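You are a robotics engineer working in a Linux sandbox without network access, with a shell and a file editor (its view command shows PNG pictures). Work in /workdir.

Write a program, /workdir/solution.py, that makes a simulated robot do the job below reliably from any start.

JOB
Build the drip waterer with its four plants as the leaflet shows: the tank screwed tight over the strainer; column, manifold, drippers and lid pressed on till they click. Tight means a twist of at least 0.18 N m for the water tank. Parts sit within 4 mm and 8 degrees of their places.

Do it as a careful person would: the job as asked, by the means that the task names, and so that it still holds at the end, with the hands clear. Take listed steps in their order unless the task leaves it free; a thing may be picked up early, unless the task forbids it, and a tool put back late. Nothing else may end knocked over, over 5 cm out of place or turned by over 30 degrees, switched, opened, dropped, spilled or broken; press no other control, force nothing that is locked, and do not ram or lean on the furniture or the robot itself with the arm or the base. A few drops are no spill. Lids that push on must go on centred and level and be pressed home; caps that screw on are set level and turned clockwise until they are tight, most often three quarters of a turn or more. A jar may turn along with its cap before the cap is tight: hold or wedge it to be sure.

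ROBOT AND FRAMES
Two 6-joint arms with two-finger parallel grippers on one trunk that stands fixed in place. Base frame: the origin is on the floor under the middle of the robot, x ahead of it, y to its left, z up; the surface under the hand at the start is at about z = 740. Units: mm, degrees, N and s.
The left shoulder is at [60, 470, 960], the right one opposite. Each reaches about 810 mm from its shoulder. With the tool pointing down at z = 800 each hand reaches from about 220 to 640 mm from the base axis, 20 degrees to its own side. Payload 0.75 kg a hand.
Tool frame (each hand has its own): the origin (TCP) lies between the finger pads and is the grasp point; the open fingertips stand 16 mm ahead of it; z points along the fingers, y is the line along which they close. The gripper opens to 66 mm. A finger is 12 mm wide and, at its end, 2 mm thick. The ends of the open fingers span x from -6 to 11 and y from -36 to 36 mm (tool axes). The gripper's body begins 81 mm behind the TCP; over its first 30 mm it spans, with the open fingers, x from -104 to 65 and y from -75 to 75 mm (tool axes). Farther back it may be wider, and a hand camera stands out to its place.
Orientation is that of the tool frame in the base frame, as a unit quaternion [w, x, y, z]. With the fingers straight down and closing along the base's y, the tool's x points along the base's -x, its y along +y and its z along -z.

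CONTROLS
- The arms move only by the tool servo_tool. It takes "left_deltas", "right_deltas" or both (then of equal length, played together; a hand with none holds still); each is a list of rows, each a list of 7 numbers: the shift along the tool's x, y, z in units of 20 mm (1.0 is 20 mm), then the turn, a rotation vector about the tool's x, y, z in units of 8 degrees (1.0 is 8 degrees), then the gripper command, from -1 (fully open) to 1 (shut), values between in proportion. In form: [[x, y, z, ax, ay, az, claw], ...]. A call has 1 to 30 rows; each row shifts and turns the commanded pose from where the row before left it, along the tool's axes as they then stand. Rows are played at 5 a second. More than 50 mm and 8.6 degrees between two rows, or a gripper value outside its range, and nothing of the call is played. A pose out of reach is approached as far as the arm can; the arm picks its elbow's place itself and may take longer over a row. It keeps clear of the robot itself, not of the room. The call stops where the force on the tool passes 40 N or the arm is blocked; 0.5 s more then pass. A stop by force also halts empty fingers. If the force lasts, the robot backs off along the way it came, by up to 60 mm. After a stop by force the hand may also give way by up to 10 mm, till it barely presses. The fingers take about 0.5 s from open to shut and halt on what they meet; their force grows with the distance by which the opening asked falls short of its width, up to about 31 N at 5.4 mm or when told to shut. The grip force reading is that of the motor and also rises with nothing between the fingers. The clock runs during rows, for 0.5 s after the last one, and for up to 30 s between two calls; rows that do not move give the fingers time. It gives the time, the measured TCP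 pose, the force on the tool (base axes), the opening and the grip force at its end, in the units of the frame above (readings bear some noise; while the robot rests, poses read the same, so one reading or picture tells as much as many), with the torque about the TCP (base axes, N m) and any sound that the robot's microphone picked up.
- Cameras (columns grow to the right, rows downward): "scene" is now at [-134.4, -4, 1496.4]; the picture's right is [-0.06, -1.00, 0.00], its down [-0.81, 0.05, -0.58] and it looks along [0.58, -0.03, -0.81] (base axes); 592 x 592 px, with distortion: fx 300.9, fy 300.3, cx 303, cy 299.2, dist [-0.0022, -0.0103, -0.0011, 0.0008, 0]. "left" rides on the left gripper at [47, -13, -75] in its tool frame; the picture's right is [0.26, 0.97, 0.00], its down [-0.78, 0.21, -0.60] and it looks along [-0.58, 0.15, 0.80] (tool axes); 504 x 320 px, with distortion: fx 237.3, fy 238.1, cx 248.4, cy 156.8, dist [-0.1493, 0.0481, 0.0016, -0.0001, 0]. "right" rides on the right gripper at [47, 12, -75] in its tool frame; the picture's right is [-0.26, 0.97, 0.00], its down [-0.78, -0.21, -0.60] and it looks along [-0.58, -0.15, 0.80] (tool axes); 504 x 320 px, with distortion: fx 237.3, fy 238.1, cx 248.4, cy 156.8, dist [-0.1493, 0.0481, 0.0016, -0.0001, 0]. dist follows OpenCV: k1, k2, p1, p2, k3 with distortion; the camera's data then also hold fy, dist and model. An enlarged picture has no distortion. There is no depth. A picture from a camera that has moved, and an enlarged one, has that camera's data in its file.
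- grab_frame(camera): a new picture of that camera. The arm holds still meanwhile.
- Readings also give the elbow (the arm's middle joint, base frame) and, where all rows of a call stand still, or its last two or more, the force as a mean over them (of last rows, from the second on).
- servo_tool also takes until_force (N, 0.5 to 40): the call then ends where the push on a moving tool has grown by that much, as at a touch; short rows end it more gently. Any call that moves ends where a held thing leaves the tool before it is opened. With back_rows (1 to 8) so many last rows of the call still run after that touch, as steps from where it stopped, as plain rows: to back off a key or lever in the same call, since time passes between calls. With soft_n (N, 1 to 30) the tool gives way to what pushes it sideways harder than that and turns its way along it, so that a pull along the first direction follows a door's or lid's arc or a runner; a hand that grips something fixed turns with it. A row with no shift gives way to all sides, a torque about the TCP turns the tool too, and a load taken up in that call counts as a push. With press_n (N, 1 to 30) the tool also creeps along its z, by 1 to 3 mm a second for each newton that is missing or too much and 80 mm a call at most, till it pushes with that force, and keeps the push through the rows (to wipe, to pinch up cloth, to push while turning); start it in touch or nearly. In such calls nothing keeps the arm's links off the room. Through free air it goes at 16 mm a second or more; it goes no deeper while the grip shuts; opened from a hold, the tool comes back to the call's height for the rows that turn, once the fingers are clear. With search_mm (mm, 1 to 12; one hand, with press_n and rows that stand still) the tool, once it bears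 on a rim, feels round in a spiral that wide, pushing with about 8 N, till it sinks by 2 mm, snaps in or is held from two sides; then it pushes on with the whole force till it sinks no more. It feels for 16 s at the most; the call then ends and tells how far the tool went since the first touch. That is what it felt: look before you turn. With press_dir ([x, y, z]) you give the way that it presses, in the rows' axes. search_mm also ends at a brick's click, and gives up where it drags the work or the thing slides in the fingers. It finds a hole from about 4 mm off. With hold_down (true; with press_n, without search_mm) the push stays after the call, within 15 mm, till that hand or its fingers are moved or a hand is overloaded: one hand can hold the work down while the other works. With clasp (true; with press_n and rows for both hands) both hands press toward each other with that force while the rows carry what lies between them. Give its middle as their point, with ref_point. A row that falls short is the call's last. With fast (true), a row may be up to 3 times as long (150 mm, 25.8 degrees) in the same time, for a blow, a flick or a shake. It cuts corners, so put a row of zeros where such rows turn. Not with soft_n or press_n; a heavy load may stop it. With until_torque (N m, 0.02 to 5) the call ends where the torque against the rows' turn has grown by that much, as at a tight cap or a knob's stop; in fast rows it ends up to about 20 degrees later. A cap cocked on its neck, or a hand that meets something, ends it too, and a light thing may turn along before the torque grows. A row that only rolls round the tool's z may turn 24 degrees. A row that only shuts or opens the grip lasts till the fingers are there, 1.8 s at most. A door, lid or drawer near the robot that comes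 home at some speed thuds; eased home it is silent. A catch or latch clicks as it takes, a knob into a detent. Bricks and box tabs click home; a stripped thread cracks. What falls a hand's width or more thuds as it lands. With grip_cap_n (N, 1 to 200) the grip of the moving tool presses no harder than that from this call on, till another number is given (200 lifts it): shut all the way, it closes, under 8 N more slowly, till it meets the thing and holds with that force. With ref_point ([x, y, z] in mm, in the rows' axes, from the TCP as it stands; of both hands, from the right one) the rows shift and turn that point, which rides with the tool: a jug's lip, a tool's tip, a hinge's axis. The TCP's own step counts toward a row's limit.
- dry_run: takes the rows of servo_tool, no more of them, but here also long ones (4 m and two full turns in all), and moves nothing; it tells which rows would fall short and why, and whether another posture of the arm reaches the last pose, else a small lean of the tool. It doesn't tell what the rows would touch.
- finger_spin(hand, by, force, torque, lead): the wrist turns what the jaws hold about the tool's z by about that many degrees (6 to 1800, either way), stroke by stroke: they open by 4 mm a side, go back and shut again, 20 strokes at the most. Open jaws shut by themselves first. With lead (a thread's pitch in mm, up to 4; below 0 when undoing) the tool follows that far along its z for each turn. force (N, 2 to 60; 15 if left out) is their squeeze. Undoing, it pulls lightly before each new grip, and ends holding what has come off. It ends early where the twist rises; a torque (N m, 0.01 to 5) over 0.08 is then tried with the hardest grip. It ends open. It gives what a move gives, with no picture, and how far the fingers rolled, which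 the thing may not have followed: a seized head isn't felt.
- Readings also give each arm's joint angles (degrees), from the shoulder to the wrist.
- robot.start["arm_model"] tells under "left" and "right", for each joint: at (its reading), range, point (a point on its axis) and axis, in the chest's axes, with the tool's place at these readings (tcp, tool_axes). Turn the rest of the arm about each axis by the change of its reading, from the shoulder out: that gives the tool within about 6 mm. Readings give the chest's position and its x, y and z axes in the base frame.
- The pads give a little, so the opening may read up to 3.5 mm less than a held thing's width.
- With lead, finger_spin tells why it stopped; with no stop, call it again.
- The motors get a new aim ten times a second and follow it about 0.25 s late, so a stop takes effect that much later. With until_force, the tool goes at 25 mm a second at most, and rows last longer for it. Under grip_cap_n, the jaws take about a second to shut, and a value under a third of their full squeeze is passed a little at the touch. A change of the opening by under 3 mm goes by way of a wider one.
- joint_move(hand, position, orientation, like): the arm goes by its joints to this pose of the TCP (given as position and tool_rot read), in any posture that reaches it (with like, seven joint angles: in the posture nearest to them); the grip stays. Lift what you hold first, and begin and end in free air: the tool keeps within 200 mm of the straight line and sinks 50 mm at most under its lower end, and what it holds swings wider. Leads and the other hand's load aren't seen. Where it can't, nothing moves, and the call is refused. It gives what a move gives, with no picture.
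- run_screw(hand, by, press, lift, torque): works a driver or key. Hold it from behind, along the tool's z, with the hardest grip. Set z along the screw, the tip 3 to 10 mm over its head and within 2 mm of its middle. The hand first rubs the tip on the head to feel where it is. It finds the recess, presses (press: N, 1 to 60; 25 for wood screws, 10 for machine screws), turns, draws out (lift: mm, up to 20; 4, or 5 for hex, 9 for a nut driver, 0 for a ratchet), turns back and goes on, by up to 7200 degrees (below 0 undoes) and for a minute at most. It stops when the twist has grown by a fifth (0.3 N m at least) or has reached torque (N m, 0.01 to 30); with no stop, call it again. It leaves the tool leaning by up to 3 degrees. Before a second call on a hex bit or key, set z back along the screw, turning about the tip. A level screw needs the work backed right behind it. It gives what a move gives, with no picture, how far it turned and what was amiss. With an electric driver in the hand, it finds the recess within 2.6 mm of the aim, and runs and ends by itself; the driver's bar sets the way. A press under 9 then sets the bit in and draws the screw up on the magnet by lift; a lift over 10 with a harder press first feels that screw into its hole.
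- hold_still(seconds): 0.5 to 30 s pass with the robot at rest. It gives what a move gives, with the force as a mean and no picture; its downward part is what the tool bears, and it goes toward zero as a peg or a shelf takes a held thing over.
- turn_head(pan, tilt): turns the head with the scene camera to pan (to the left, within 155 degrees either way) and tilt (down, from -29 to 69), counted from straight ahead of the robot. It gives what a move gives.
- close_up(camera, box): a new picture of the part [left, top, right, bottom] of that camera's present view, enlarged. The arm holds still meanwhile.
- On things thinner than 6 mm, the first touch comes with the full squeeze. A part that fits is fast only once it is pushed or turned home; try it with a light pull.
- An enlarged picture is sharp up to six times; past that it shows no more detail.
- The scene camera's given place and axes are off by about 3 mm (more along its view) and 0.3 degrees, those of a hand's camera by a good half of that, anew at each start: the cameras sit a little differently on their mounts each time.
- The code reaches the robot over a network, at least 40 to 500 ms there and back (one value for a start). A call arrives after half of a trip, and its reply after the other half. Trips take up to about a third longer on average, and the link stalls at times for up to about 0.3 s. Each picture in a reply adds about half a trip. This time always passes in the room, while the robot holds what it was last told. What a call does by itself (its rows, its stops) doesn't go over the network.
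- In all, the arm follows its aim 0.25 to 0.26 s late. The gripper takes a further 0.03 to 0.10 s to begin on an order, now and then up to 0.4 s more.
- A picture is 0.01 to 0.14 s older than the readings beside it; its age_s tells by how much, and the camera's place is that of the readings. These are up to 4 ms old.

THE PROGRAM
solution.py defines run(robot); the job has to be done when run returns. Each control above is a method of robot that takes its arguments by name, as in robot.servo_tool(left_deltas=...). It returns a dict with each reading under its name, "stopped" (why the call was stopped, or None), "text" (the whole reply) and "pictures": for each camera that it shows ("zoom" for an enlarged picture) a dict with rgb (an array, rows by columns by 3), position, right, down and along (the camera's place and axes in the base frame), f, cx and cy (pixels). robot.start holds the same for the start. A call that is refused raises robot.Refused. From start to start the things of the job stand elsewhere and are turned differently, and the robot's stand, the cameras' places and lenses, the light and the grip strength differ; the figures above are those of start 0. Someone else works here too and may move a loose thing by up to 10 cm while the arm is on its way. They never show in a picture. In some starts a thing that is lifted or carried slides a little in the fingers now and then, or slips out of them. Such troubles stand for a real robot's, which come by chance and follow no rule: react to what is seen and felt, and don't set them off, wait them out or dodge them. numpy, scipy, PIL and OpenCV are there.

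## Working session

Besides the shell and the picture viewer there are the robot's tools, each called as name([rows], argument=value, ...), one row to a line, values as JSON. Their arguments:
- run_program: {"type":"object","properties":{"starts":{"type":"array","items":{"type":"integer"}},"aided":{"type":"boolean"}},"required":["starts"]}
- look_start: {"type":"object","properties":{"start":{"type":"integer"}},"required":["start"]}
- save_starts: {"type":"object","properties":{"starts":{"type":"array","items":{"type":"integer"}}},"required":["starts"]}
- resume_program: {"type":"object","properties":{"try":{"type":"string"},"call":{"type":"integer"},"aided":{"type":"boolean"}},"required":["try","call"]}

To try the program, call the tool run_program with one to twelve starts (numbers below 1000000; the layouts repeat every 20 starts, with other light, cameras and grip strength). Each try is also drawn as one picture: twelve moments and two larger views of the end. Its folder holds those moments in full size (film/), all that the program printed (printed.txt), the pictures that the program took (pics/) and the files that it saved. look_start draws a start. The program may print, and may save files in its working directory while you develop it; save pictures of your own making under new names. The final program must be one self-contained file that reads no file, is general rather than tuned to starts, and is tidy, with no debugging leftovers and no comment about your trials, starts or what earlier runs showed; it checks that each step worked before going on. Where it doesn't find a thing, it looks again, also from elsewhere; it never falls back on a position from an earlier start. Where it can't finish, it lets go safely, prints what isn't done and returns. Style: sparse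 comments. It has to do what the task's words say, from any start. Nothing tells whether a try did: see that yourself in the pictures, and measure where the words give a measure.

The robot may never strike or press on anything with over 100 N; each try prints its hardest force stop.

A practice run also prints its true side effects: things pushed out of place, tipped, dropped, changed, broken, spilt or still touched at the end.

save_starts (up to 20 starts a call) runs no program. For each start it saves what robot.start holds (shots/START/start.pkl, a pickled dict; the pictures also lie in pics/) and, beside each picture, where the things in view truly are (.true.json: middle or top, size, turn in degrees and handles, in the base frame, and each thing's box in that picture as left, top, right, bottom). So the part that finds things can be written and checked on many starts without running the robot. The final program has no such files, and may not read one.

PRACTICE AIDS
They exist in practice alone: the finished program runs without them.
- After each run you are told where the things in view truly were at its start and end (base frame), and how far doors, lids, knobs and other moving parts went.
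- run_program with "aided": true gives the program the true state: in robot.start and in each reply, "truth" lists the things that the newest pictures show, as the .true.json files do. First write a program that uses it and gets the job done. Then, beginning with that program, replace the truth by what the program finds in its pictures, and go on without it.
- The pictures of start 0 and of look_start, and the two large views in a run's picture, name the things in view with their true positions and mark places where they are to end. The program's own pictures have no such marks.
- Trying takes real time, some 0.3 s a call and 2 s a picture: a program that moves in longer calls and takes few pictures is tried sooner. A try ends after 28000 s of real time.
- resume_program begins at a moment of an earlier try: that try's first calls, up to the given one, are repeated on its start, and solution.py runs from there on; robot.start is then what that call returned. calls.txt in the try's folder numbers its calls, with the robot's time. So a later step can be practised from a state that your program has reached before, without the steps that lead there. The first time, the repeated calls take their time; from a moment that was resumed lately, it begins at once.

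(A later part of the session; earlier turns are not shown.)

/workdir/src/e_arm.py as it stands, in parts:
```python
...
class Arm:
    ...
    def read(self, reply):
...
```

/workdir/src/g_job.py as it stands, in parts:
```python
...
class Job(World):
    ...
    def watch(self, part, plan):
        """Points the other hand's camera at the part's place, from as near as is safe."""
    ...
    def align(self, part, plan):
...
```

```bash
cd /workdir && cat src/x_dev.py m2.py build.py lg.sh lib.py dims.py mont.py; ls runs runs/012_start0 runs/012_start0/film shots | head -120
```

```text
import pickle, time, traceback
np.set_printoptions(suppress=True, linewidth=200, precision=2)
OUT = open('log.txt', 'w'); T0 = time.time(); FITS = []; NCALL = [0]; NFIT = [0]; KEEP = False; CALLS = []
def log(*a):
    print(f'[{NCALL[0]}]', *a, file=OUT, flush=True)
def tw(t): return f'{t[:3].round(1)}{(t[3:]/DEG).round(1)}'
def overlay(fit):
    ims = []
    for t, w in fit.tally:
        k = 1.5 if t.view.size[1] < 400 else 480 / t.view.size[1]
        im = cv2.resize((255 * (t.view.rgb / 255) ** .7).astype('uint8'), None, fx=k, fy=k, interpolation=cv2.INTER_CUBIC)
        for p, ww in zip(t.view.project(t.points()), w):
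            cv2.circle(im, tuple(int(c) for c in np.rint(((p + .5) * k - .5) * 16)), 12, (0, 255, 0) if ww > .4 else (255, 0, 255), -1, cv2.LINE_AA, 4)
        if t.view.size[1] < 400: im = im[::-1, ::-1]
        ims.append(np.pad(im[:480], ((0, 480 - len(im[:480])), (0, 0), (0, 0))))
    return np.concatenate(ims, 1)[:, :, ::-1]
_vinit = View.__init__
def vinit(self, camera, picture):
    _vinit(self, camera, picture); self.picture = picture
View.__init__ = vinit
_fit = World.fit
def fit(self, views, free, *a, **k):
    t = time.process_time(); NFIT[0] += 1
    if KEEP: pickle.dump(dict(views=[(v.camera.name, {**v.picture, 'rgb': cv2.imencode('.png', v.picture['rgb'])[1]}) for v in views], bodies=[(id(b), b.name, b.local, id(b.parent), free.get(b)) for b in self.things + [self.head] + [x for arm in self.arms for x in (arm.hand, arm.camera)]], gaps=[arm.gap for arm in self.arms]), open(f'fit{NFIT[0]:03d}.pkl', 'wb'))
    f = _fit(self, views, free, *a, **k)
    d = (f.root @ f.x).reshape(-1, 6)
    log(f'FIT{NFIT[0]} {time.process_time()-t:.1f}s', ' '.join(f'{v.camera.name}:{f.support(view=v)[0]:.2f}' for v in views), '|', ' '.join(f'{b.name}{tw(x)}' + ('' if 'hand' in b.name or b.shape is None else '(' + ','.join('%.2f/%d' % f.support(b, v) for v in views) + ')') for b, x in list(zip(f.free, d))[-4:]))
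    if f.tally: cv2.imwrite(f'fit{NFIT[0]:03d}.jpg', overlay(f), [cv2.IMWRITE_JPEG_QUALITY, 88])
    return f
World.fit = fit
class Spy:
    def __init__(s, robot): s._r = robot; s.start = robot.start; s.Refused = robot.Refused; s.truth = None
    def __getattr__(s, n):
        def f(**k):
            try: r = getattr(s._r, n)(**k)
            except s.Refused as e: log('REFUSED', n, e); raise
            NCALL[0] += 1
            if n == 'joint_move': log('  jump', r['time'], (np.array(r[k['hand'] + '_joint angles']) - k['like']).round(2), np.round(k['like']))
            if r.get('truth'): s.truth = r['truth']
            odd = [l for l in r['text'].split('\n') if l and not l.startswith(('time', 'left_', 'right_', 'chest', 'head pan', 'right joints', 'left joints', 'truth'))]
            if n not in ('close_up', 'grab_frame') and (odd or r['stopped']): log('!!', n, r['stopped'], odd, [x for x in r if not x.startswith(('left_', 'right_'))] if NCALL[0] < 0 else '')
            s.last = r
            return r
        return f
_follow = Arm.follow
def follow(self, path, *a, **k):
    q0 = self.q
    try: return _follow(self, path, *a, **k)
    finally:
        CALLS.append((self.side, q0, path[-1], self.q, self.trim.copy()))
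        log('  mv', self.side[0], len(path), self.hand.at.round(1), 'err', tw(twist_to(self.true_pose(path[-1]), self.hand.pose)), 'q', (self.q / DEG).round(0), 'F', self.force.round(0), 'gap', self.gap)
Arm.follow = follow
_press = Arm.press
def press(self, path, point, force, *a, **k):
    r = _press(self, path, point, force, *a, **k); q = path[-1]
    log('  press', round(force, 1), 'z', apply(self.hand.pose, point)[2].round(1), 'err', (apply(self.hand.pose, point) - apply(self.true_pose(q), point)).round(1), (twist_to(self.true_pose(q), self.hand.pose)[3:] / DEG).round(1), 'F', self.force.round(0), self.torque[2], 'gap', self.gap)
    return r
Arm.press = press
_plan = Job.plan
def plan(self, part, place):
    t = time.process_time(); p = _plan(self, part, place); o = []
    for T in (part.pose @ p.grasp, self.base.pose @ p.seat @ p.grasp):
        o.append(f'{T[:3,3].round()} head {np.arctan2(T[1,2],T[0,2])/DEG:.0f} lean {np.arccos(-T[2,2])/DEG:.0f} str {p.arm.stretch(T):.0f} cost {self.strain(p.arm,T,p.opening,self.obstacles(part)):.1f}')
    log('PLAN', part.name, p.arm.side, o, f'{time.process_time()-t:.1f}s wall {time.time()-T0:.0f}')
    return p
Job.plan = plan
def state(job):
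    return dict(head=job.head.local, base=job.base.local, boards=[b.local for b in job.boards],
                parts=[(p.name, p.local, p.parent and p.parent.name, p.place) for p in job.parts],
                arms=[{k: getattr(a, k) for k in ('zero', 'points', 'axes', 'tool', 'shoulder', 'wrist', 'errors', 'doubt', 'command', 'trim', 'trim_doubt', 'opening')} | {'cam': a.camera.local} for a in job.arms], lenses=job.lenses)
def checkpoint(job, name):
    pickle.dump(state(job), open(f'state_{NCALL[0]}.pkl', 'wb')); log('CHECKPOINT', name)
def restore(job, s):
    job.head.local, job.base.local, job.lenses = s['head'], s['base'], s['lenses']
    job.boards = [Body('board', sh, T) for (sh, _), T in zip(BOARDS, s['boards'])]
    for a, d in zip(job.arms, s['arms']):
        a.camera.local = d['cam']; a.__dict__.update(d); a.read(job.robot.start)
    for name, T, parent, place in s['parts']:
        p = Part([k for k in KINDS if k.name == name][0], T); p.place = place; job.parts.append(p)
        p.parent = {None: None, 'base': job.base, **{a.hand.name: a.hand for a in job.arms}}[parent]
        for a in job.arms:
            if p.parent is a.hand: a.held = p
def run(robot):
    spy = Spy(robot)
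    try:
        if STATE:
            import base64
            s, st = pickle.loads(base64.b64decode(STATE)); spy.start = st; job = Job(spy); spy.start = robot.start; restore(job, s); NCALL[0] = s['n']
        else: job = Job(spy)
        main(job)
    except BaseException:
        log(traceback.format_exc()); print(traceback.format_exc()[-150:])
    log(f'END wall {time.time()-T0:.0f} cpu {time.process_time():.0f}'); pickle.dump(CALLS, open('calls.pkl', 'wb'))
def main(job):
    global KEEP
    KEEP = True
    if not STATE: job.prepare()
    for kind in KINDS[:5]:
      sh = job.arms[kind not in (POT, COLUMN)].shoulder
      for place in sorted(kind.places, key=lambda p: -norm(apply(job.base.pose, [*p, 0]) - sh)):
        if any(p.kind is kind and p.place == place for p in job.parts): continue
        job.call('hold_still', seconds=.5); checkpoint(job, kind.name)
        part = min([p for p in job.parts if p.kind is kind and p.place is None], key=lambda p: norm(p.at - sh))
        plan = job.plan(part, place); arm = plan.arm
        job.watch(part, plan)
        try: job.pick(part, plan)
        except Trouble as e:
            log(e); job.park(arm)
            rest = [p for p in job.parts if p.kind is kind and p.place is None]
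            Ts = [T for T in job.detect(job.overview(), kind.shape, kind.stored, 4, kind.square) if norm(T[:3,3] - job.base.at) > 110]
            log([T[:3,3] for T in Ts])
            for p, T in zip(rest, Ts): p.local = T
            plan = job.plan(part, place); job.pick(part, plan)
        job.align(part, plan); log('aligned', tw(job.offset(part, plan)))
        job.lower(part, plan); log('lowered', tw(job.offset(part, plan)))
        arm.grip(plan.opening); part.attach(job.base); arm.held = None; part.place = place
        arm.move(shifted(arm.hand.pose, UP * (kind.top - kind.grip + 24)), step=8)
        part.local = plan.seat; job.inspect(part, plan, True); log('RESULT', kind.name, tw(job.offset(part, plan)))
    job.call('hold_still', seconds=.5); checkpoint(job, 'tank')
"""build.py main.py [run_dir call]  -> solution.py (dev);  build.py final"""
import sys,glob,pickle,base64,re
src=''.join(open(f).read() for f in sorted(glob.glob('/workdir/src/[a-w]_*.py')))
if sys.argv[1]!='final':
    st='None'
    if len(sys.argv)>2:
        s=pickle.load(open(f'runs/{sys.argv[2]}/state_{sys.argv[3]}.pkl','rb')); s['n']=int(sys.argv[3])
        start=pickle.load(open('shots/0/start.pkl','rb'))
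        for p in start['pictures'].values(): p['rgb']=p['rgb'][:2,:2]
        st=repr(base64.b64encode(pickle.dumps((s,start))).decode())
    src+=f'\nSTATE={st}\n'+open('src/x_dev.py').read()+open(sys.argv[1]).read()
open('solution.py','w').write(src); compile(src,'s','exec')
#!/bin/bash
# lg.sh rundir [grep-pattern] [width]
grep -E "${2:-.}" runs/$1/log.txt | sed 's/  */ /g; s/\[ /[/g; s/ \]/]/g; s/\. / /g; s/\.\]/]/g; s/-0 /0 /g; s/-0\]/0]/g' | cut -c1-${3:-200}
import pickle,time,glob,sys
for _f in sorted(glob.glob('/workdir/src/[a-w]_*.py')): exec(compile(open(_f).read(),_f,'exec'))
from mont import mont
np.set_printoptions(suppress=True,linewidth=200,precision=2)
def draw(fit,k=2,gamma=.7):
    out=[]
    for t,w in fit.tally:
        im=cv2.resize((255*(t.view.rgb/255)**gamma).astype('uint8'),None,fx=k,fy=k,interpolation=cv2.INTER_CUBIC)
        for p,ww in zip(t.view.project(t.points()),w):
            cv2.circle(im,tuple(int(c) for c in np.rint(((p+.5)*k-.5)*16)),16,(0,255,0) if ww>.4 else (255,0,255),-1,cv2.LINE_AA,4)
        out.append(im)
    return out
"""generic dimension fitter: SH name->shape fn using P(); body.name keyed"""
from lib import *
from scipy.spatial import cKDTree
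PAR={}; SH={}; USED={}
_cur=[None]
def P(n,v=None):
    if _cur[0]: USED.setdefault(_cur[0],set()).add(n)
    return PAR.setdefault(n,v)
def reg(name,fn):
    SH[name]=fn; _cur[0]=name; fn(); _cur[0]=None
def undist(p):
    if 'dist' not in p: return p
    K=np.array([[p['f'],0,p['cx']],[0,p['fy'],p['cy']],[0,0,1]]); K2=K.copy(); K2[1,1]=p['f']
    return {**p,'rgb':cv2.undistort(p['rgb'],K,np.array(p['dist']),None,K2)}
def dim_system(fits,reach=4):
    names=list(PAR); n=len(names); A=np.zeros((n,n)); b=np.zeros(n); pert={}
    eye=np.array([100.,30,50])
    for nm,fn in SH.items():
        s0=fn().samples(eye)
        for i,k in enumerate(names):
            if k not in USED[nm]: continue
            for eps in (1e-5,-1e-5):
                v=PAR[k]; PAR[k]=v+eps; sh=fn(); PAR[k]=v
                if len(sh.samples(eye))==len(s0): pert.setdefault(nm,[]).append((i,eps,sh)); break
    for f in fits:
        m=f.root.shape[1]; H=np.zeros((m+n,m+n)); g=np.zeros(m+n); H[:m,:m]=np.eye(m); g[:m]=-f.x
        for t in f.traces():
            px,nr,rate=t.linearise(f.free); off,tr=t.view.nearest_edges(px,nr,t.tints,reach); w=tr*np.maximum(1-(off/(reach+.5))**2,0)**2
            J=np.zeros((len(px),m+n)); J[:,:m]=np.einsum('ni,nij->nj',nr,rate)@f.root
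            for k,body in enumerate(t.bodies):
                sel=np.flatnonzero(t.owner==k)
                if not len(sel) or body.name not in pert: continue
                e=apply(inverse(body.pose),t.view.camera.at); s0=body.shape.samples(e); idx=cKDTree(s0[:,:6]).query(t.rows[sel,:6])[1]
                for i,eps,sh in pert[body.name]:
                    s1=sh.samples(e)
                    if len(s1)==len(s0): J[sel,m+i]=((t.view.project(apply(body.pose,s1[idx,:3]))-t.view.project(apply(body.pose,s0[idx,:3])))*nr[sel]).sum(1)/eps
            H+=J.T@(J*w[:,None]); g+=J.T@(w*off)
        X=np.linalg.solve(H[:m,:m],np.c_[H[:m,m:],g[:m]]); A+=H[m:,m:]-H[m:,:m]@X[:,:-1]; b+=g[m:]-H[m:,:m]@X[:,-1]
    A+=np.eye(n)*2
    d=np.linalg.solve(A,b); sd=np.sqrt(np.diag(np.linalg.inv(A)))
    for k,x in zip(names,d): PAR[k]+=float(x)
    return dict(zip(names,sd))
def iterate(fits,n=4,reach=4):
    for it in range(n):
        sd=dim_system(fits,reach if it<n-1 else 2.5)
        new={k:fn() for k,fn in SH.items()}
        for f in fits:
            for v,bs in f.sights:
                for b in bs:
                    if b.name in new: b.shape=new[b.name]
            f.refine(f.x,(3,2))
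    print(' '.join(f'{k}={PAR[k]:.2f}'+('?' if sd[k]>.15 else '') for k in sorted(PAR)))
SHAPES={k.name:k.shape for k in KINDS}; SHAPES['base']=base_shape()
def load_fit(path,search=True):
    d=pickle.load(open(path,'rb')); B={}; free={}; boards=iter(BOARDS); gaps=dict(zip(('left hand','right hand'),d['gaps']))
    for i,name,T,par,cov in d['bodies']:
        sh=next(boards)[0] if name=='board' else hand_shape(name.split()[0],round(gaps[name])) if 'hand' in name else SH[name]() if name in SH else SHAPES.get(name)
        B[i]=Body(name,sh,T)
        if 'hand' in name: B[i].halo=.5
        if cov is not None: free[B[i]]=cov
    for i,name,T,par,cov in d['bodies']: B[i].parent=B.get(par)
    byname={b.name:b for b in B.values()}
    views=[View(byname[c],{**p,'rgb':cv2.imdecode(p['rgb'],1)}) for c,p in d['views']]
    for v,(c,p) in zip(views,d['views']): v.raw=cv2.imdecode(p['rgb'],1)
    things=[b for b in B.values() if b.shape and 'hand' not in b.name]
    f=Fit([(v,things) for v in views],free,[b for b in B.values() if b.shape],search)
    for v in views: v.blurred={}; v.oriented=v.tints=None
    return f
def crop(f,body,at,r,size=400):
    out=[]
    for v,_ in f.sights:
        c=v.project(apply(body.pose,at)); k=size/2/(v.f*r/norm(apply(body.pose,at)-v.camera.at))
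        up=unit(v.project(apply(body.pose,at)+UP)-c); A=k*np.array([[-up[1],up[0]],[-up[0],-up[1]]])
        out.append((255*(cv2.warpAffine(v.raw,np.c_[A,size/2-A@c],(size,size),flags=cv2.INTER_CUBIC)/255)**.55).astype('uint8'))
    return out
import sys
from PIL import Image, ImageDraw
def mont(files,out,cols=3,w=None,label=True):
    ims=[Image.open(f).convert('RGB') if isinstance(f,str) else Image.fromarray(f) for f in files]
    if w: ims=[i.resize((w,int(i.height*w/i.width)),Image.LANCZOS) for i in ims]
    W=max(i.width for i in ims);H=max(i.height for i in ims)
    M=Image.new('RGB',(W*cols,H*((len(ims)+cols-1)//cols)))
    for k,i in enumerate(ims):
        M.paste(i,((k%cols)*W,(k//cols)*H))
        if label and isinstance(files[k],str): ImageDraw.Draw(M).text(((k%cols)*W+2,(k//cols)*H+2),files[k].split('/')[-1],fill=(255,0,255))
    M.save(out)
if __name__=='__main__':
    mont(sys.argv[4:],sys.argv[1],int(sys.argv[2]),int(sys.argv[3]) or None)
runs:
002_start0
003_start0
004_start0
006_start0
006_start8
007_start1
008_start0
009_start0
010_start0
011_start0
012_start0

runs/012_start0:
calls.pkl
calls.txt
film
film.png
fit001.jpg
fit001.pkl
fit002.jpg
fit002.pkl
fit003.jpg
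fit003.pkl
fit004.jpg
fit004.pkl
fit005.jpg
fit005.pkl
fit006.jpg
fit006.pkl
fit007.jpg
fit007.pkl
fit008.jpg
fit008.pkl
log.txt
pics
printed.txt
solution.py
state_114.pkl
state_34.pkl
state_73.pkl

runs/012_start0/film:
00_70s.png
01_83s.png
02_91s.png
03_107s.png
04_119s.png
05_125s.png
06_139s.png
07_148s.png
08_167s.png
09_186s.png
10_197s.png
11_218s.png

shots:
0
1
10
11
12
13
14
15
16
17
18
19
2
3
4
5
6
7
8
9
```

View /workdir/runs/012_start0/film.png

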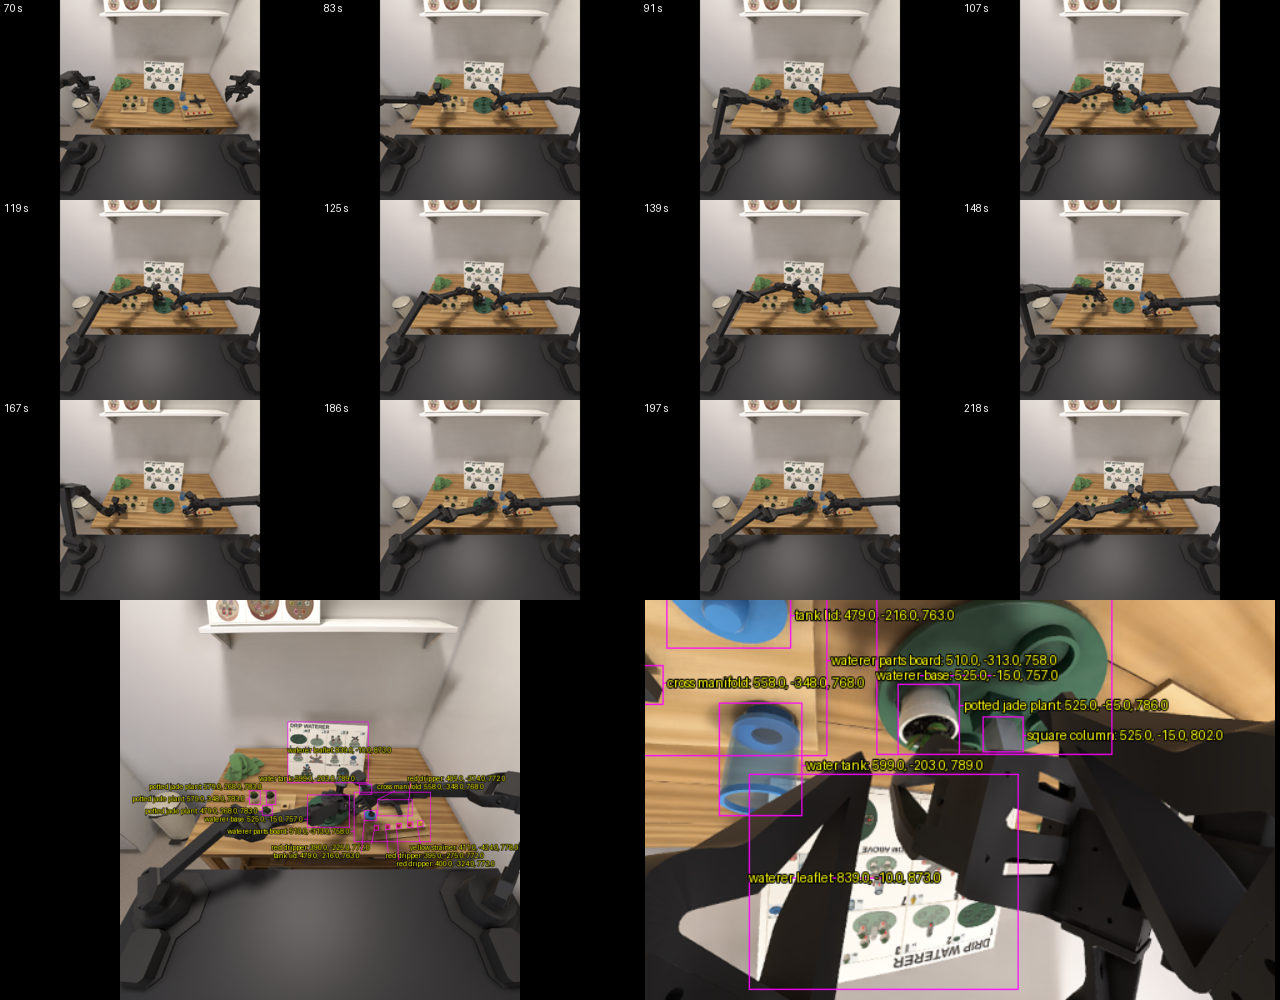

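```bash
cd /workdir && tail -8 runs/012_start0/calls.txt | cut -c1-200; wc -l runs/012_start0/calls.txt; ls v | head -80; ls start0/pics
```

```text
109 207.0 s servo_tool
110 210.4 s servo_tool
111 210.7 s close_up
112 211.1 s close_up
113 211.5 s close_up
114 213.9 s hold_still
115 216.5 s servo_tool
116 217.5 s joint_move
116 runs/012_start0/calls.txt
a.png
all0.png
all1.png
b.png
000_left.json
000_left.png
000_right.json
000_right.png
000_scene.json
000_scene.png
```

```bash
cd /workdir && python - <<'E'
s=open('m2.py').read()
s=s.replace("        job.watch(part, plan)\n","")
s=s.replace("        job.align(part, plan);","        job.watch(part, plan)\n        job.align(part, plan);")
open('m2.py','w').write(s)
E
python build.py m2.py 012_start0 114
```

```text
(no output)
```

resume_program(try="012_start0", call=114)

```text
start 0: the program ran to its end; ended at 486 s after 148 calls; force stops 0; side effects: drip dripper4 is still touched; picture: runs/013_start0/film.png
truly, at the start (base frame, mm): potted jade plant middle [479.0, 347.0, 783.0], turned -89.0 degrees; potted jade plant middle [480.0, 267.0, 783.0], turned -89.0 degrees; potted jade plant middle [579.0, 348.0, 783.0], turned -89.0 degrees; potted jade plant middle [580.0, 268.0, 783.0], turned -89.0 degrees; yellow strainer middle [411.0, -424.0, 778.0], turned -84.0 degrees; square column middle [531.0, 192.0, 797.0], turned -89.0 degrees; cross manifold middle [558.0, -348.0, 768.0], turned -84.0 degrees; red dripper middle [390.0, -225.0, 772.0], turned -84.0 degrees; red dripper middle [395.0, -275.0, 772.0], turned -84.0 degrees; red dripper middle [400.0, -324.0, 772.0], turned -84.0 degrees; red dripper middle [405.0, -374.0, 772.0], turned -84.0 degrees; water tank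 middle [599.0, -203.0, 789.0], turned -84.0 degrees; tank lid middle [479.0, -216.0, 763.0], turned -84.0 degrees; waterer parts board middle [510.0, -313.0, 758.0], turned -84.0 degrees; waterer base middle [525.0, -15.0, 757.0], turned -90.0 degrees; waterer pot board middle [530.0, 267.0, 754.0], turned -89.0 degrees
truly, at the end (base frame, mm): potted jade plant middle [527.0, -86.0, 786.0], turned -93.0 degrees; potted jade plant middle [595.0, -16.0, 786.0], turned -129.0 degrees; potted jade plant middle [455.0, -16.0, 786.0], turned -130.0 degrees; potted jade plant middle [526.0, 54.0, 786.0], turned -110.0 degrees; yellow strainer middle [410.0, -424.0, 778.0], turned -84.0 degrees; cross manifold middle [525.0, -15.0, 855.0], turned -90.0 degrees; red dripper middle [390.0, -225.0, 772.0], turned -84.0 degrees; red dripper middle [395.0, -275.0, 772.0], turned -84.0 degrees; red dripper middle [400.0, -324.0, 772.0], turned -84.0 degrees; red dripper middle [563.0, -78.0, 913.0], turned -143.0 degrees; water tank middle [599.0, -203.0, 789.0], turned -84.0 degrees; tank lid middle [479.0, -216.0, 763.0], turned -84.0 degrees; waterer base middle [525.0, -15.0, 757.0], turned -90.0 degrees; waterer pot board middle [529.0, 268.0, 754.0], turned -90.0 degrees; waterer leaflet middle [839.0, -10.0, 873.0], turned -96.0 degrees; waterer parts board middle [510.0, -313.0, 758.0], turned -84.0 degrees
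tion.py", line 788, in play
    raise Trouble(f"the {self.side} arm was stopped on its way")
<run_path>.Trouble: the right arm was stopped on its way
```

```bash
cd /workdir && ./lg.sh 013_start0 . 230 | grep -v '^ ' | grep -vE '\] mv . [0-9] ' | tail -90
```

```text
[124] mv l 13 [475.8 270.8 821.4] err [-0.5 0.1 -0.9][0 0.1 -0.1] q [23 25 135 -9 -42 4] F [-1 0 -7] gap 44.4
[127] jump 243.6 [-0.17 0.34 0 0.79 -1.66 -0.19 1.6] [35 24 0 98 27 7 -34]
[128] mv l 22 [595.3 -10.4 824.1] err [0.3 -0.3 0.7][0 -0.1 0.2] q [34 62 51 71 31 -88] F [9 -5 -3] gap 44.4
[131] FIT2 1.0s left:0.62 right:0.66 scene:0.81 | pot[0.5 0.2 -0.1][0 -0.3 0](0.75/146,0.77/80,0.85/58) base[0.2 -0.2 0][0 0 0.2](0.57/91,0.76/318,0.85/890) left hand[0.2 -0.6 0.1][0 0 -0.3] right hand[0 0 -0.1][0 0 0.1]
[135] FIT3 0.6s left:0.65 right:0.65 | pot[0 0.1 0.4][0 0.5 -0.1](0.79/136,0.87/68) base[0.2 -0.1 0][0 0 -0.2](0.64/176,0.75/315) left hand[0.2 -0.1 0.6][0 -0.1 0.1] right hand[0.2 0 -0.1][0.1 0 -0.1]
[136] aligned [-0.2 0 17.2][0.5 -0.1 0.4]
[137] press 0.0 z 802.1 err [0.3 -0.2 -1.4] [0.2 0.1 0.2] F [-12 7 6] 0.24 gap 44.4
[138] press 0 z 797.7 err [-0.1 -0.3 -0.4] [0.1 -0.1 0.1] F [-9 5 5] -0.05 gap 44.4
[139] press 0 z 792.1 err [0 0.2 -1.6] [0.2 0.1 0.1] F [-17 10 8] -0.01 gap 44.4
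[140] press 0 z 790.8 err [0.3 -0.3 0.5] [-0.1 0 0] F [-16 10 9] -0.08 gap 44.4
[141] press 0.0 z 790.7 err [0.5 -0.4 0.9] [-0.1 -0.2 0] F [-6 3 7] 0.06 gap 44.4
[142] press 2.5 z 790.7 err [0.5 -0.3 1] [0 -0.1 0] F [4 -3 -1] 0.05 gap 44.4
[143] lowered [0.4 -0.4 0.9][0 0 0]
[145] mv l 10 [597.8 -7.9 849.3] err [-0.1 1.4 -3.6][0.2 0.3 0.2] q [34 60 52 69 32 -84] F [12 -7 -6] gap 60.2
[148] FIT4 1.0s left:0.61 right:0.69 scene:0.80 | pot[0.2 -0.8 0][-0.2 0.4 0](0.84/33,0.91/95,0.80/94) base[-0.3 0.2 0][0 0 0.3](0.00/0,0.79/319,0.84/921) left hand[-0.5 0.2 0.1][-0.2 0 0] right hand[-0.2 -0.2 -0.3][0 0 0]
[148] RESULT pot [0.2 -0.8 0][-0.2 0.4 0]
[149] CHECKPOINT pot
[149] PLAN pot left ['[577 350 791] head -10 lean 60 str 364 cost 0.0', '[454 -11 795] head -50 lean 60 str 454 cost 0.2'] 1.7s wall 160
[151] jump 280.8 [-0.27 2.43 0 -0.19 0.08 0.76 -0.35] [29 25 0 104 25 -8 -28]
[152] mv l 20 [559.5 352.1 854.3] err [0 -0.8 -2][0.1 0.3 -0.2] q [15 24 124 10 -29 -6] F [0 -1 -3] gap 60.2
[154] FIT5 0.4s left:0.93 scene:0.45 | pot[-0.2 0.4 -0.1][0 -0.2 0](0.95/36,0.83/101) left hand[0.2 -0.5 0][-0.1 0 0]
[158] mv l 13 [576.4 349.8 822.4] err [-0.1 0.3 0.6][-0.1 -0.3 0.1] q [15 31 120 8 -33 -4] F [3 0 -4] gap 44.1
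[160] mv l 25 [453.9 -12.7 822.6] err [0.3 -0.6 -0.6][0 0.1 0.2] q [52 41 96 5 -19 -4] F [0 0 1] gap 44.1
[163] FIT6 1.1s left:0.72 right:0.77 scene:0.69 | pot[-0.7 -0.5 0][0.1 -0.1 -0.2](0.77/129,0.91/74,0.94/55) base[-0.1 0 0][0 0 0](0.76/294,0.80/387,0.79/420) left hand[-0.7 0.4 -0.2][0.2 -0.1 -0.3] right hand[0 -0.3 0.3][-0.1 0 0.
[167] FIT7 0.7s left:0.68 right:0.77 | pot[0 0.1 -0.1][0 -0.1 0.1](0.81/130,0.95/71) base[-0.2 -0.3 0][0 0 -0.2](0.71/339,0.78/366) left hand[0.4 0.4 0][-0.1 0.1 0.2] right hand[-0.2 -0.2 0.2][0 0 -0.1]
[167] aligned [0.1 0.6 15.8][-0.1 0 0.2]
[168] press 0.0 z 801.2 err [0.5 1 0.5] [-0.1 0.1 0.3] F [-6 8 6] -0.09 gap 44.1
[169] press 0 z 796.8 err [0.4 0.7 -0.4] [0 0.1 0.3] F [-7 10 7] -0.02 gap 44.1
[170] press 0 z 792.4 err [0.3 0.2 -0.5] [0.1 -0.1 0.1] F [-8 10 7] 0.0 gap 44.1
[171] press 0 z 789.7 err [0.6 -0.2 0.7] [-0.1 -0.2 0.1] F [-8 9 8] 0.01 gap 44.1
[172] press 0.0 z 789.6 err [0.2 -0.7 0.9] [-0.2 -0.1 0] F [1 -3 3] -0.07 gap 44.1
[173] press 2.5 z 789.5 err [0.3 -0.6 0.9] [-0.2 -0.1 0] F [-1 0 3] 0.09 gap 44.1
[174] lowered [0.5 -1.2 1.2][-0.3 -0.2 -0.2]
[179] FIT8 1.1s left:0.65 right:0.76 scene:0.70 | pot[0.4 -0.9 0.4][0.1 -0.2 0](0.93/16,0.92/104,0.75/76) base[0.1 0.2 0][0 0 0.1](0.76/137,0.76/387,0.80/448) left hand[0.1 0.3 0][0 0 0.1] right hand[-0.1 0.2 0][0 -0.1 0]
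[179] RESULT pot [0.4 -0.9 0.4][0.1 -0.2 0]
[180] CHECKPOINT pot
[180] PLAN pot left ['[578 270 791] head -20 lean 60 str 388 cost 0.0', '[523 58 795] head -40 lean 60 str 452 cost 0.1'] 1.4s wall 209
[181] mv l 18 [561 276.8 858.1] err [-0.4 0.4 1.8][0.1 -0.1 -0.1] q [22 26 119 4 -26 -2] F [-2 1 2] gap 60.2
[183] FIT9 0.3s left:0.95 scene:0.39 | pot[-0.8 0.2 0][-0.1 -0.3 0](0.92/17,0.84/133) left hand[0.4 -0.2 0.5][0 -0.1 0]
[187] mv l 13 [577.4 270.4 820.3] err [-0.1 -0.5 -1.3][0.1 0 0] q [22 34 114 3 -30 -2] F [3 -2 -8] gap 44.4
[189] mv l 18 [523.1 58.3 825.2] err [-0.7 0.1 2.4][-0.1 -0.6 0] q [43 41 98 8 -21 -6] F [-2 1 -1] gap 44.4
[192] FIT10 1.1s left:0.70 right:0.73 scene:0.76 | pot[-2.4 0.5 -0.1][0.2 -0.1 -0.3](0.72/118,0.80/66,0.83/44) base[0.2 0.1 0][0 0 0](0.78/203,0.75/268,0.74/480) left hand[-0.1 0.2 -0.4][0.1 0.1 0.1] right hand[0.1 0.1 -0.1][-0.1 
[195] FIT11 0.6s left:0.70 right:0.71 | pot[0.1 0.1 -0.1][-0.1 0.1 0.2](0.73/118,0.87/46) base[0.2 -0.3 0][0 0 -0.1](0.68/282,0.73/246) left hand[0.3 -0.1 0.2][0 -0.1 -0.1] right hand[0.2 -0.3 0.3][0 0 0]
[196] aligned [-0.4 0.1 13.2][0.3 -0.4 -0.3]
[197] press 0.0 z 798.2 err [1.1 -0.7 1.7] [-0.2 0 0] F [-7 7 6] -0.05 gap 44.4
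[198] press 0.0 z 794.0 err [0.1 -0.1 -0.2] [0.1 0 -0.1] F [1 -1 4] -0.01 gap 44.4
[199] press 0 z 788.9 err [-0.5 0.1 -1.1] [0.2 0.1 -0.1] F [-8 7 7] 0.0 gap 44.4
[200] press 0 z 787.9 err [0.2 -0.9 0.7] [0.2 0.1 -0.2] F [-8 8 7] -0.07 gap 44.4
[201] press 2.5 z 787.8 err [0.6 -0.8 0.9] [-0.1 -0.3 -0.2] F [2 -3 8] 0.05 gap 44.4
[202] lowered [1.1 -0.7 0.8][-0.2 -0.2 -0.2]
[207] FIT12 1.0s left:0.64 right:0.72 scene:0.76 | pot[1.5 -1.1 -0.1][-0.3 0.2 0](0.96/33,0.86/89,0.75/69) base[-0.2 0.3 0][0 0 0.1](0.60/34,0.71/248,0.75/496) left hand[0 -0.1 -0.7][0 -0.1 0] right hand[-0.1 0.3 -0.2][-0.1 0 0]
[207] RESULT pot [1.5 -1.1 -0.1][-0.3 0.2 0]
[208] CHECKPOINT manifold
[208] PLAN manifold right ['[554 -349 794] head 16 lean 55 str 349 cost 0.0', '[520 -15 881] head 10 lean 55 str 522 cost 1.1'] 3.0s wall 257
[210] jump 389.6 [0.3 2.11 0 -0.11 1.16 0.53 -1.4] [31 13 0 124 -6 -8 4]
[211] mv r 17 [536.2 -351.6 833.4] err [-2 1.4 -0.6][0 0.4 0.4] q [12 24 127 -8 -26 3] F [-6 0 2] gap 44.1
[213] FIT13 0.5s right:0.76 scene:0.81 | manifold[0.6 -0.3 -0.6][0 -0.1 0](0.74/330,0.80/526) right hand[1.6 1.4 1.2][0.1 -0.1 0]
[219] mv r 14 [554.8 -347.3 826.1] err [0 0.9 1.5][0.1 -0.3 0.3] q [12 28 123 -7 -27 2] F [7 3 -5] gap 27.6
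[221] jump 410.9 [-0.11 2.42 0 0.72 -1.51 -0.45 1.65] [45 16 0 105 2 8 0]
[222] mv l 11 [356.8 115.4 966.1] err [-1 -0.1 -0.2][0.3 0.3 0.1] q [52 3 110 -5 33 9] F [4 -3 0] gap 65.5
[224] jump 416.9 [-0.26 0.17 0 0.98 -0.07 -0.44 0.13] [26 16 0 110 -30 7 34]
[225] mv r 20 [520.4 -17.4 908.3] err [-0.1 -2.8 -1.9][-0.2 0.2 0] q [55 41 74 -65 39 86] F [-5 -8 -1] gap 27.6
[228] FIT14 1.2s right:0.72 left:0.74 scene:0.76 | manifold[-1 0 0.2][0.1 -0.1 -0.2](0.70/455,0.72/380,0.93/76) base[0 0 0][0 0 0](0.00/0,0.72/192,0.74/682) left hand[-0.1 -0.3 0.2][0 0 0.1] right hand[0.4 0.1 -0.1][0 0.1 0.2]
[232] FIT15 0.6s right:0.71 left:0.73 | manifold[0 0 0.1][0 0 0](0.69/455,0.72/374) base[0.2 -0.1 0][0 0 0.1](0.00/0,0.69/198) left hand[0.1 -0.3 -0.1][0 0 0.1] right hand[0 -0.3 0][0 0 0]
[232] aligned [0.1 0.4 18.3][0.6 -0.2 -0.4]
[233] press 0.0 z 884.4 err [-0.1 0.2 0.2] [0 -0.2 0] F [-5 -10 4] 0.03 gap 27.6
[234] press 0 z 880.7 err [0.2 0.6 0.3] [-0.1 -0.2 0] F [-3 -3 4] -0.3 gap 27.6
[235] press 0 z 878.4 err [0.4 0.6 1.7] [0 -0.3 0] F [-5 -7 6] -0.05 gap 27.6
[236] press 0.0 z 872.9 err [0.1 0.2 -1.6] [-0.2 0.1 -0.1] F [-4 -6 4] -0.13 gap 27.6
[237] press 0 z 870.6 err [0.4 0.2 0.8] [-0.1 -0.1 -0.2] F [-4 -3 5] -0.36 gap 27.6
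[238] press 0.0 z 870.7 err [0.5 0.5 1.1] [-0.2 -0.1 0.2] F [8 16 -9] -0.33 gap 27.6
[239] press 2.5 z 870.2 err [0.1 0.4 0.5] [0 -0.1 0.2] F [4 5 -3] 0.06 gap 27.6
[240] !! servo_tool None ['heard: snap'] 
[240] press 5.0 z 869.3 err [-0.1 0.2 0.1] [0 0 0] F [-2 -3 8] 0.01 gap 27.6
[241] lowered [-0.2 0.2 -0.3][0 0 0]
[246] FIT16 1.2s right:0.70 left:0.73 scene:0.74 | manifold[0 0.2 -0.4][0 -0.2 0](0.70/357,0.70/520,0.88/135) base[-0.2 0.1 0][0 0 -0.1](0.00/0,0.69/197,0.72/688) left hand[0 -0.1 0][0 0 0] right hand[-0.4 0.1 0.4][0 0 0.1]
[246] RESULT manifold [0 0.2 -0.4][0 -0.2 0]
[247] CHECKPOINT dripper
[247] PLAN dripper right ['[409 -378 797] head 100 lean 50 str 381 cost 1.3', '[592 -16 883] head 30 lean 50 str 552 cost 1.2'] 3.1s wall 325
[249] jump 455.2 [0.26 2.35 0 -0.16 -0.08 0.59 0.05] [35 14 0 113 -82 -7 75]
[250] mv r 21 [414.6 -393.2 843.8] err [3.4 0.1 1.7][-0.1 -0.4 -0.2] q [-12 27 112 -131 -73 37] F [-2 0 1] gap 28.7
[252] FIT17 0.5s right:0.67 scene:0.60 | dripper[-0.5 0.1 0][-0.1 0 0](0.44/42,0.56/54) right hand[0.8 -0.5 0][0.1 0.2 -0.1]
[256] mv r 13 [409 -377.9 827.1] err [1.4 0.3 0.2][-0.1 -0.3 0] q [-9 28 115 -129 -69 35] F [9 -1 -7] gap 14.3
[258] REFUSED joint_move it found no way there; nothing moved
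[260] !! servo_tool None ['right hand out of reach, approached as far as the arm can: row 3 (row 3: joint 4 at its end (1 is at the shoulder); short by 8.0 mm and 1.0 degrees)'] 
[261] jump 486.2 [0 1.57 0 0.23 -0.58 -0.33 0.52] [38 29 0 81 -175 -19 170]
[261] mv r 50 [560.8 -79.6 936.6] err [-30.5 -63.5 12.2][-2.5 0.9 10.5] q [38 31 82 -176 -20 171] F [1 0 -3] gap 14.3
[261] Traceback (most recent call last):
<run_path>.Trouble: the right arm was stopped on its way
[261] END wall 356 cpu 32
```

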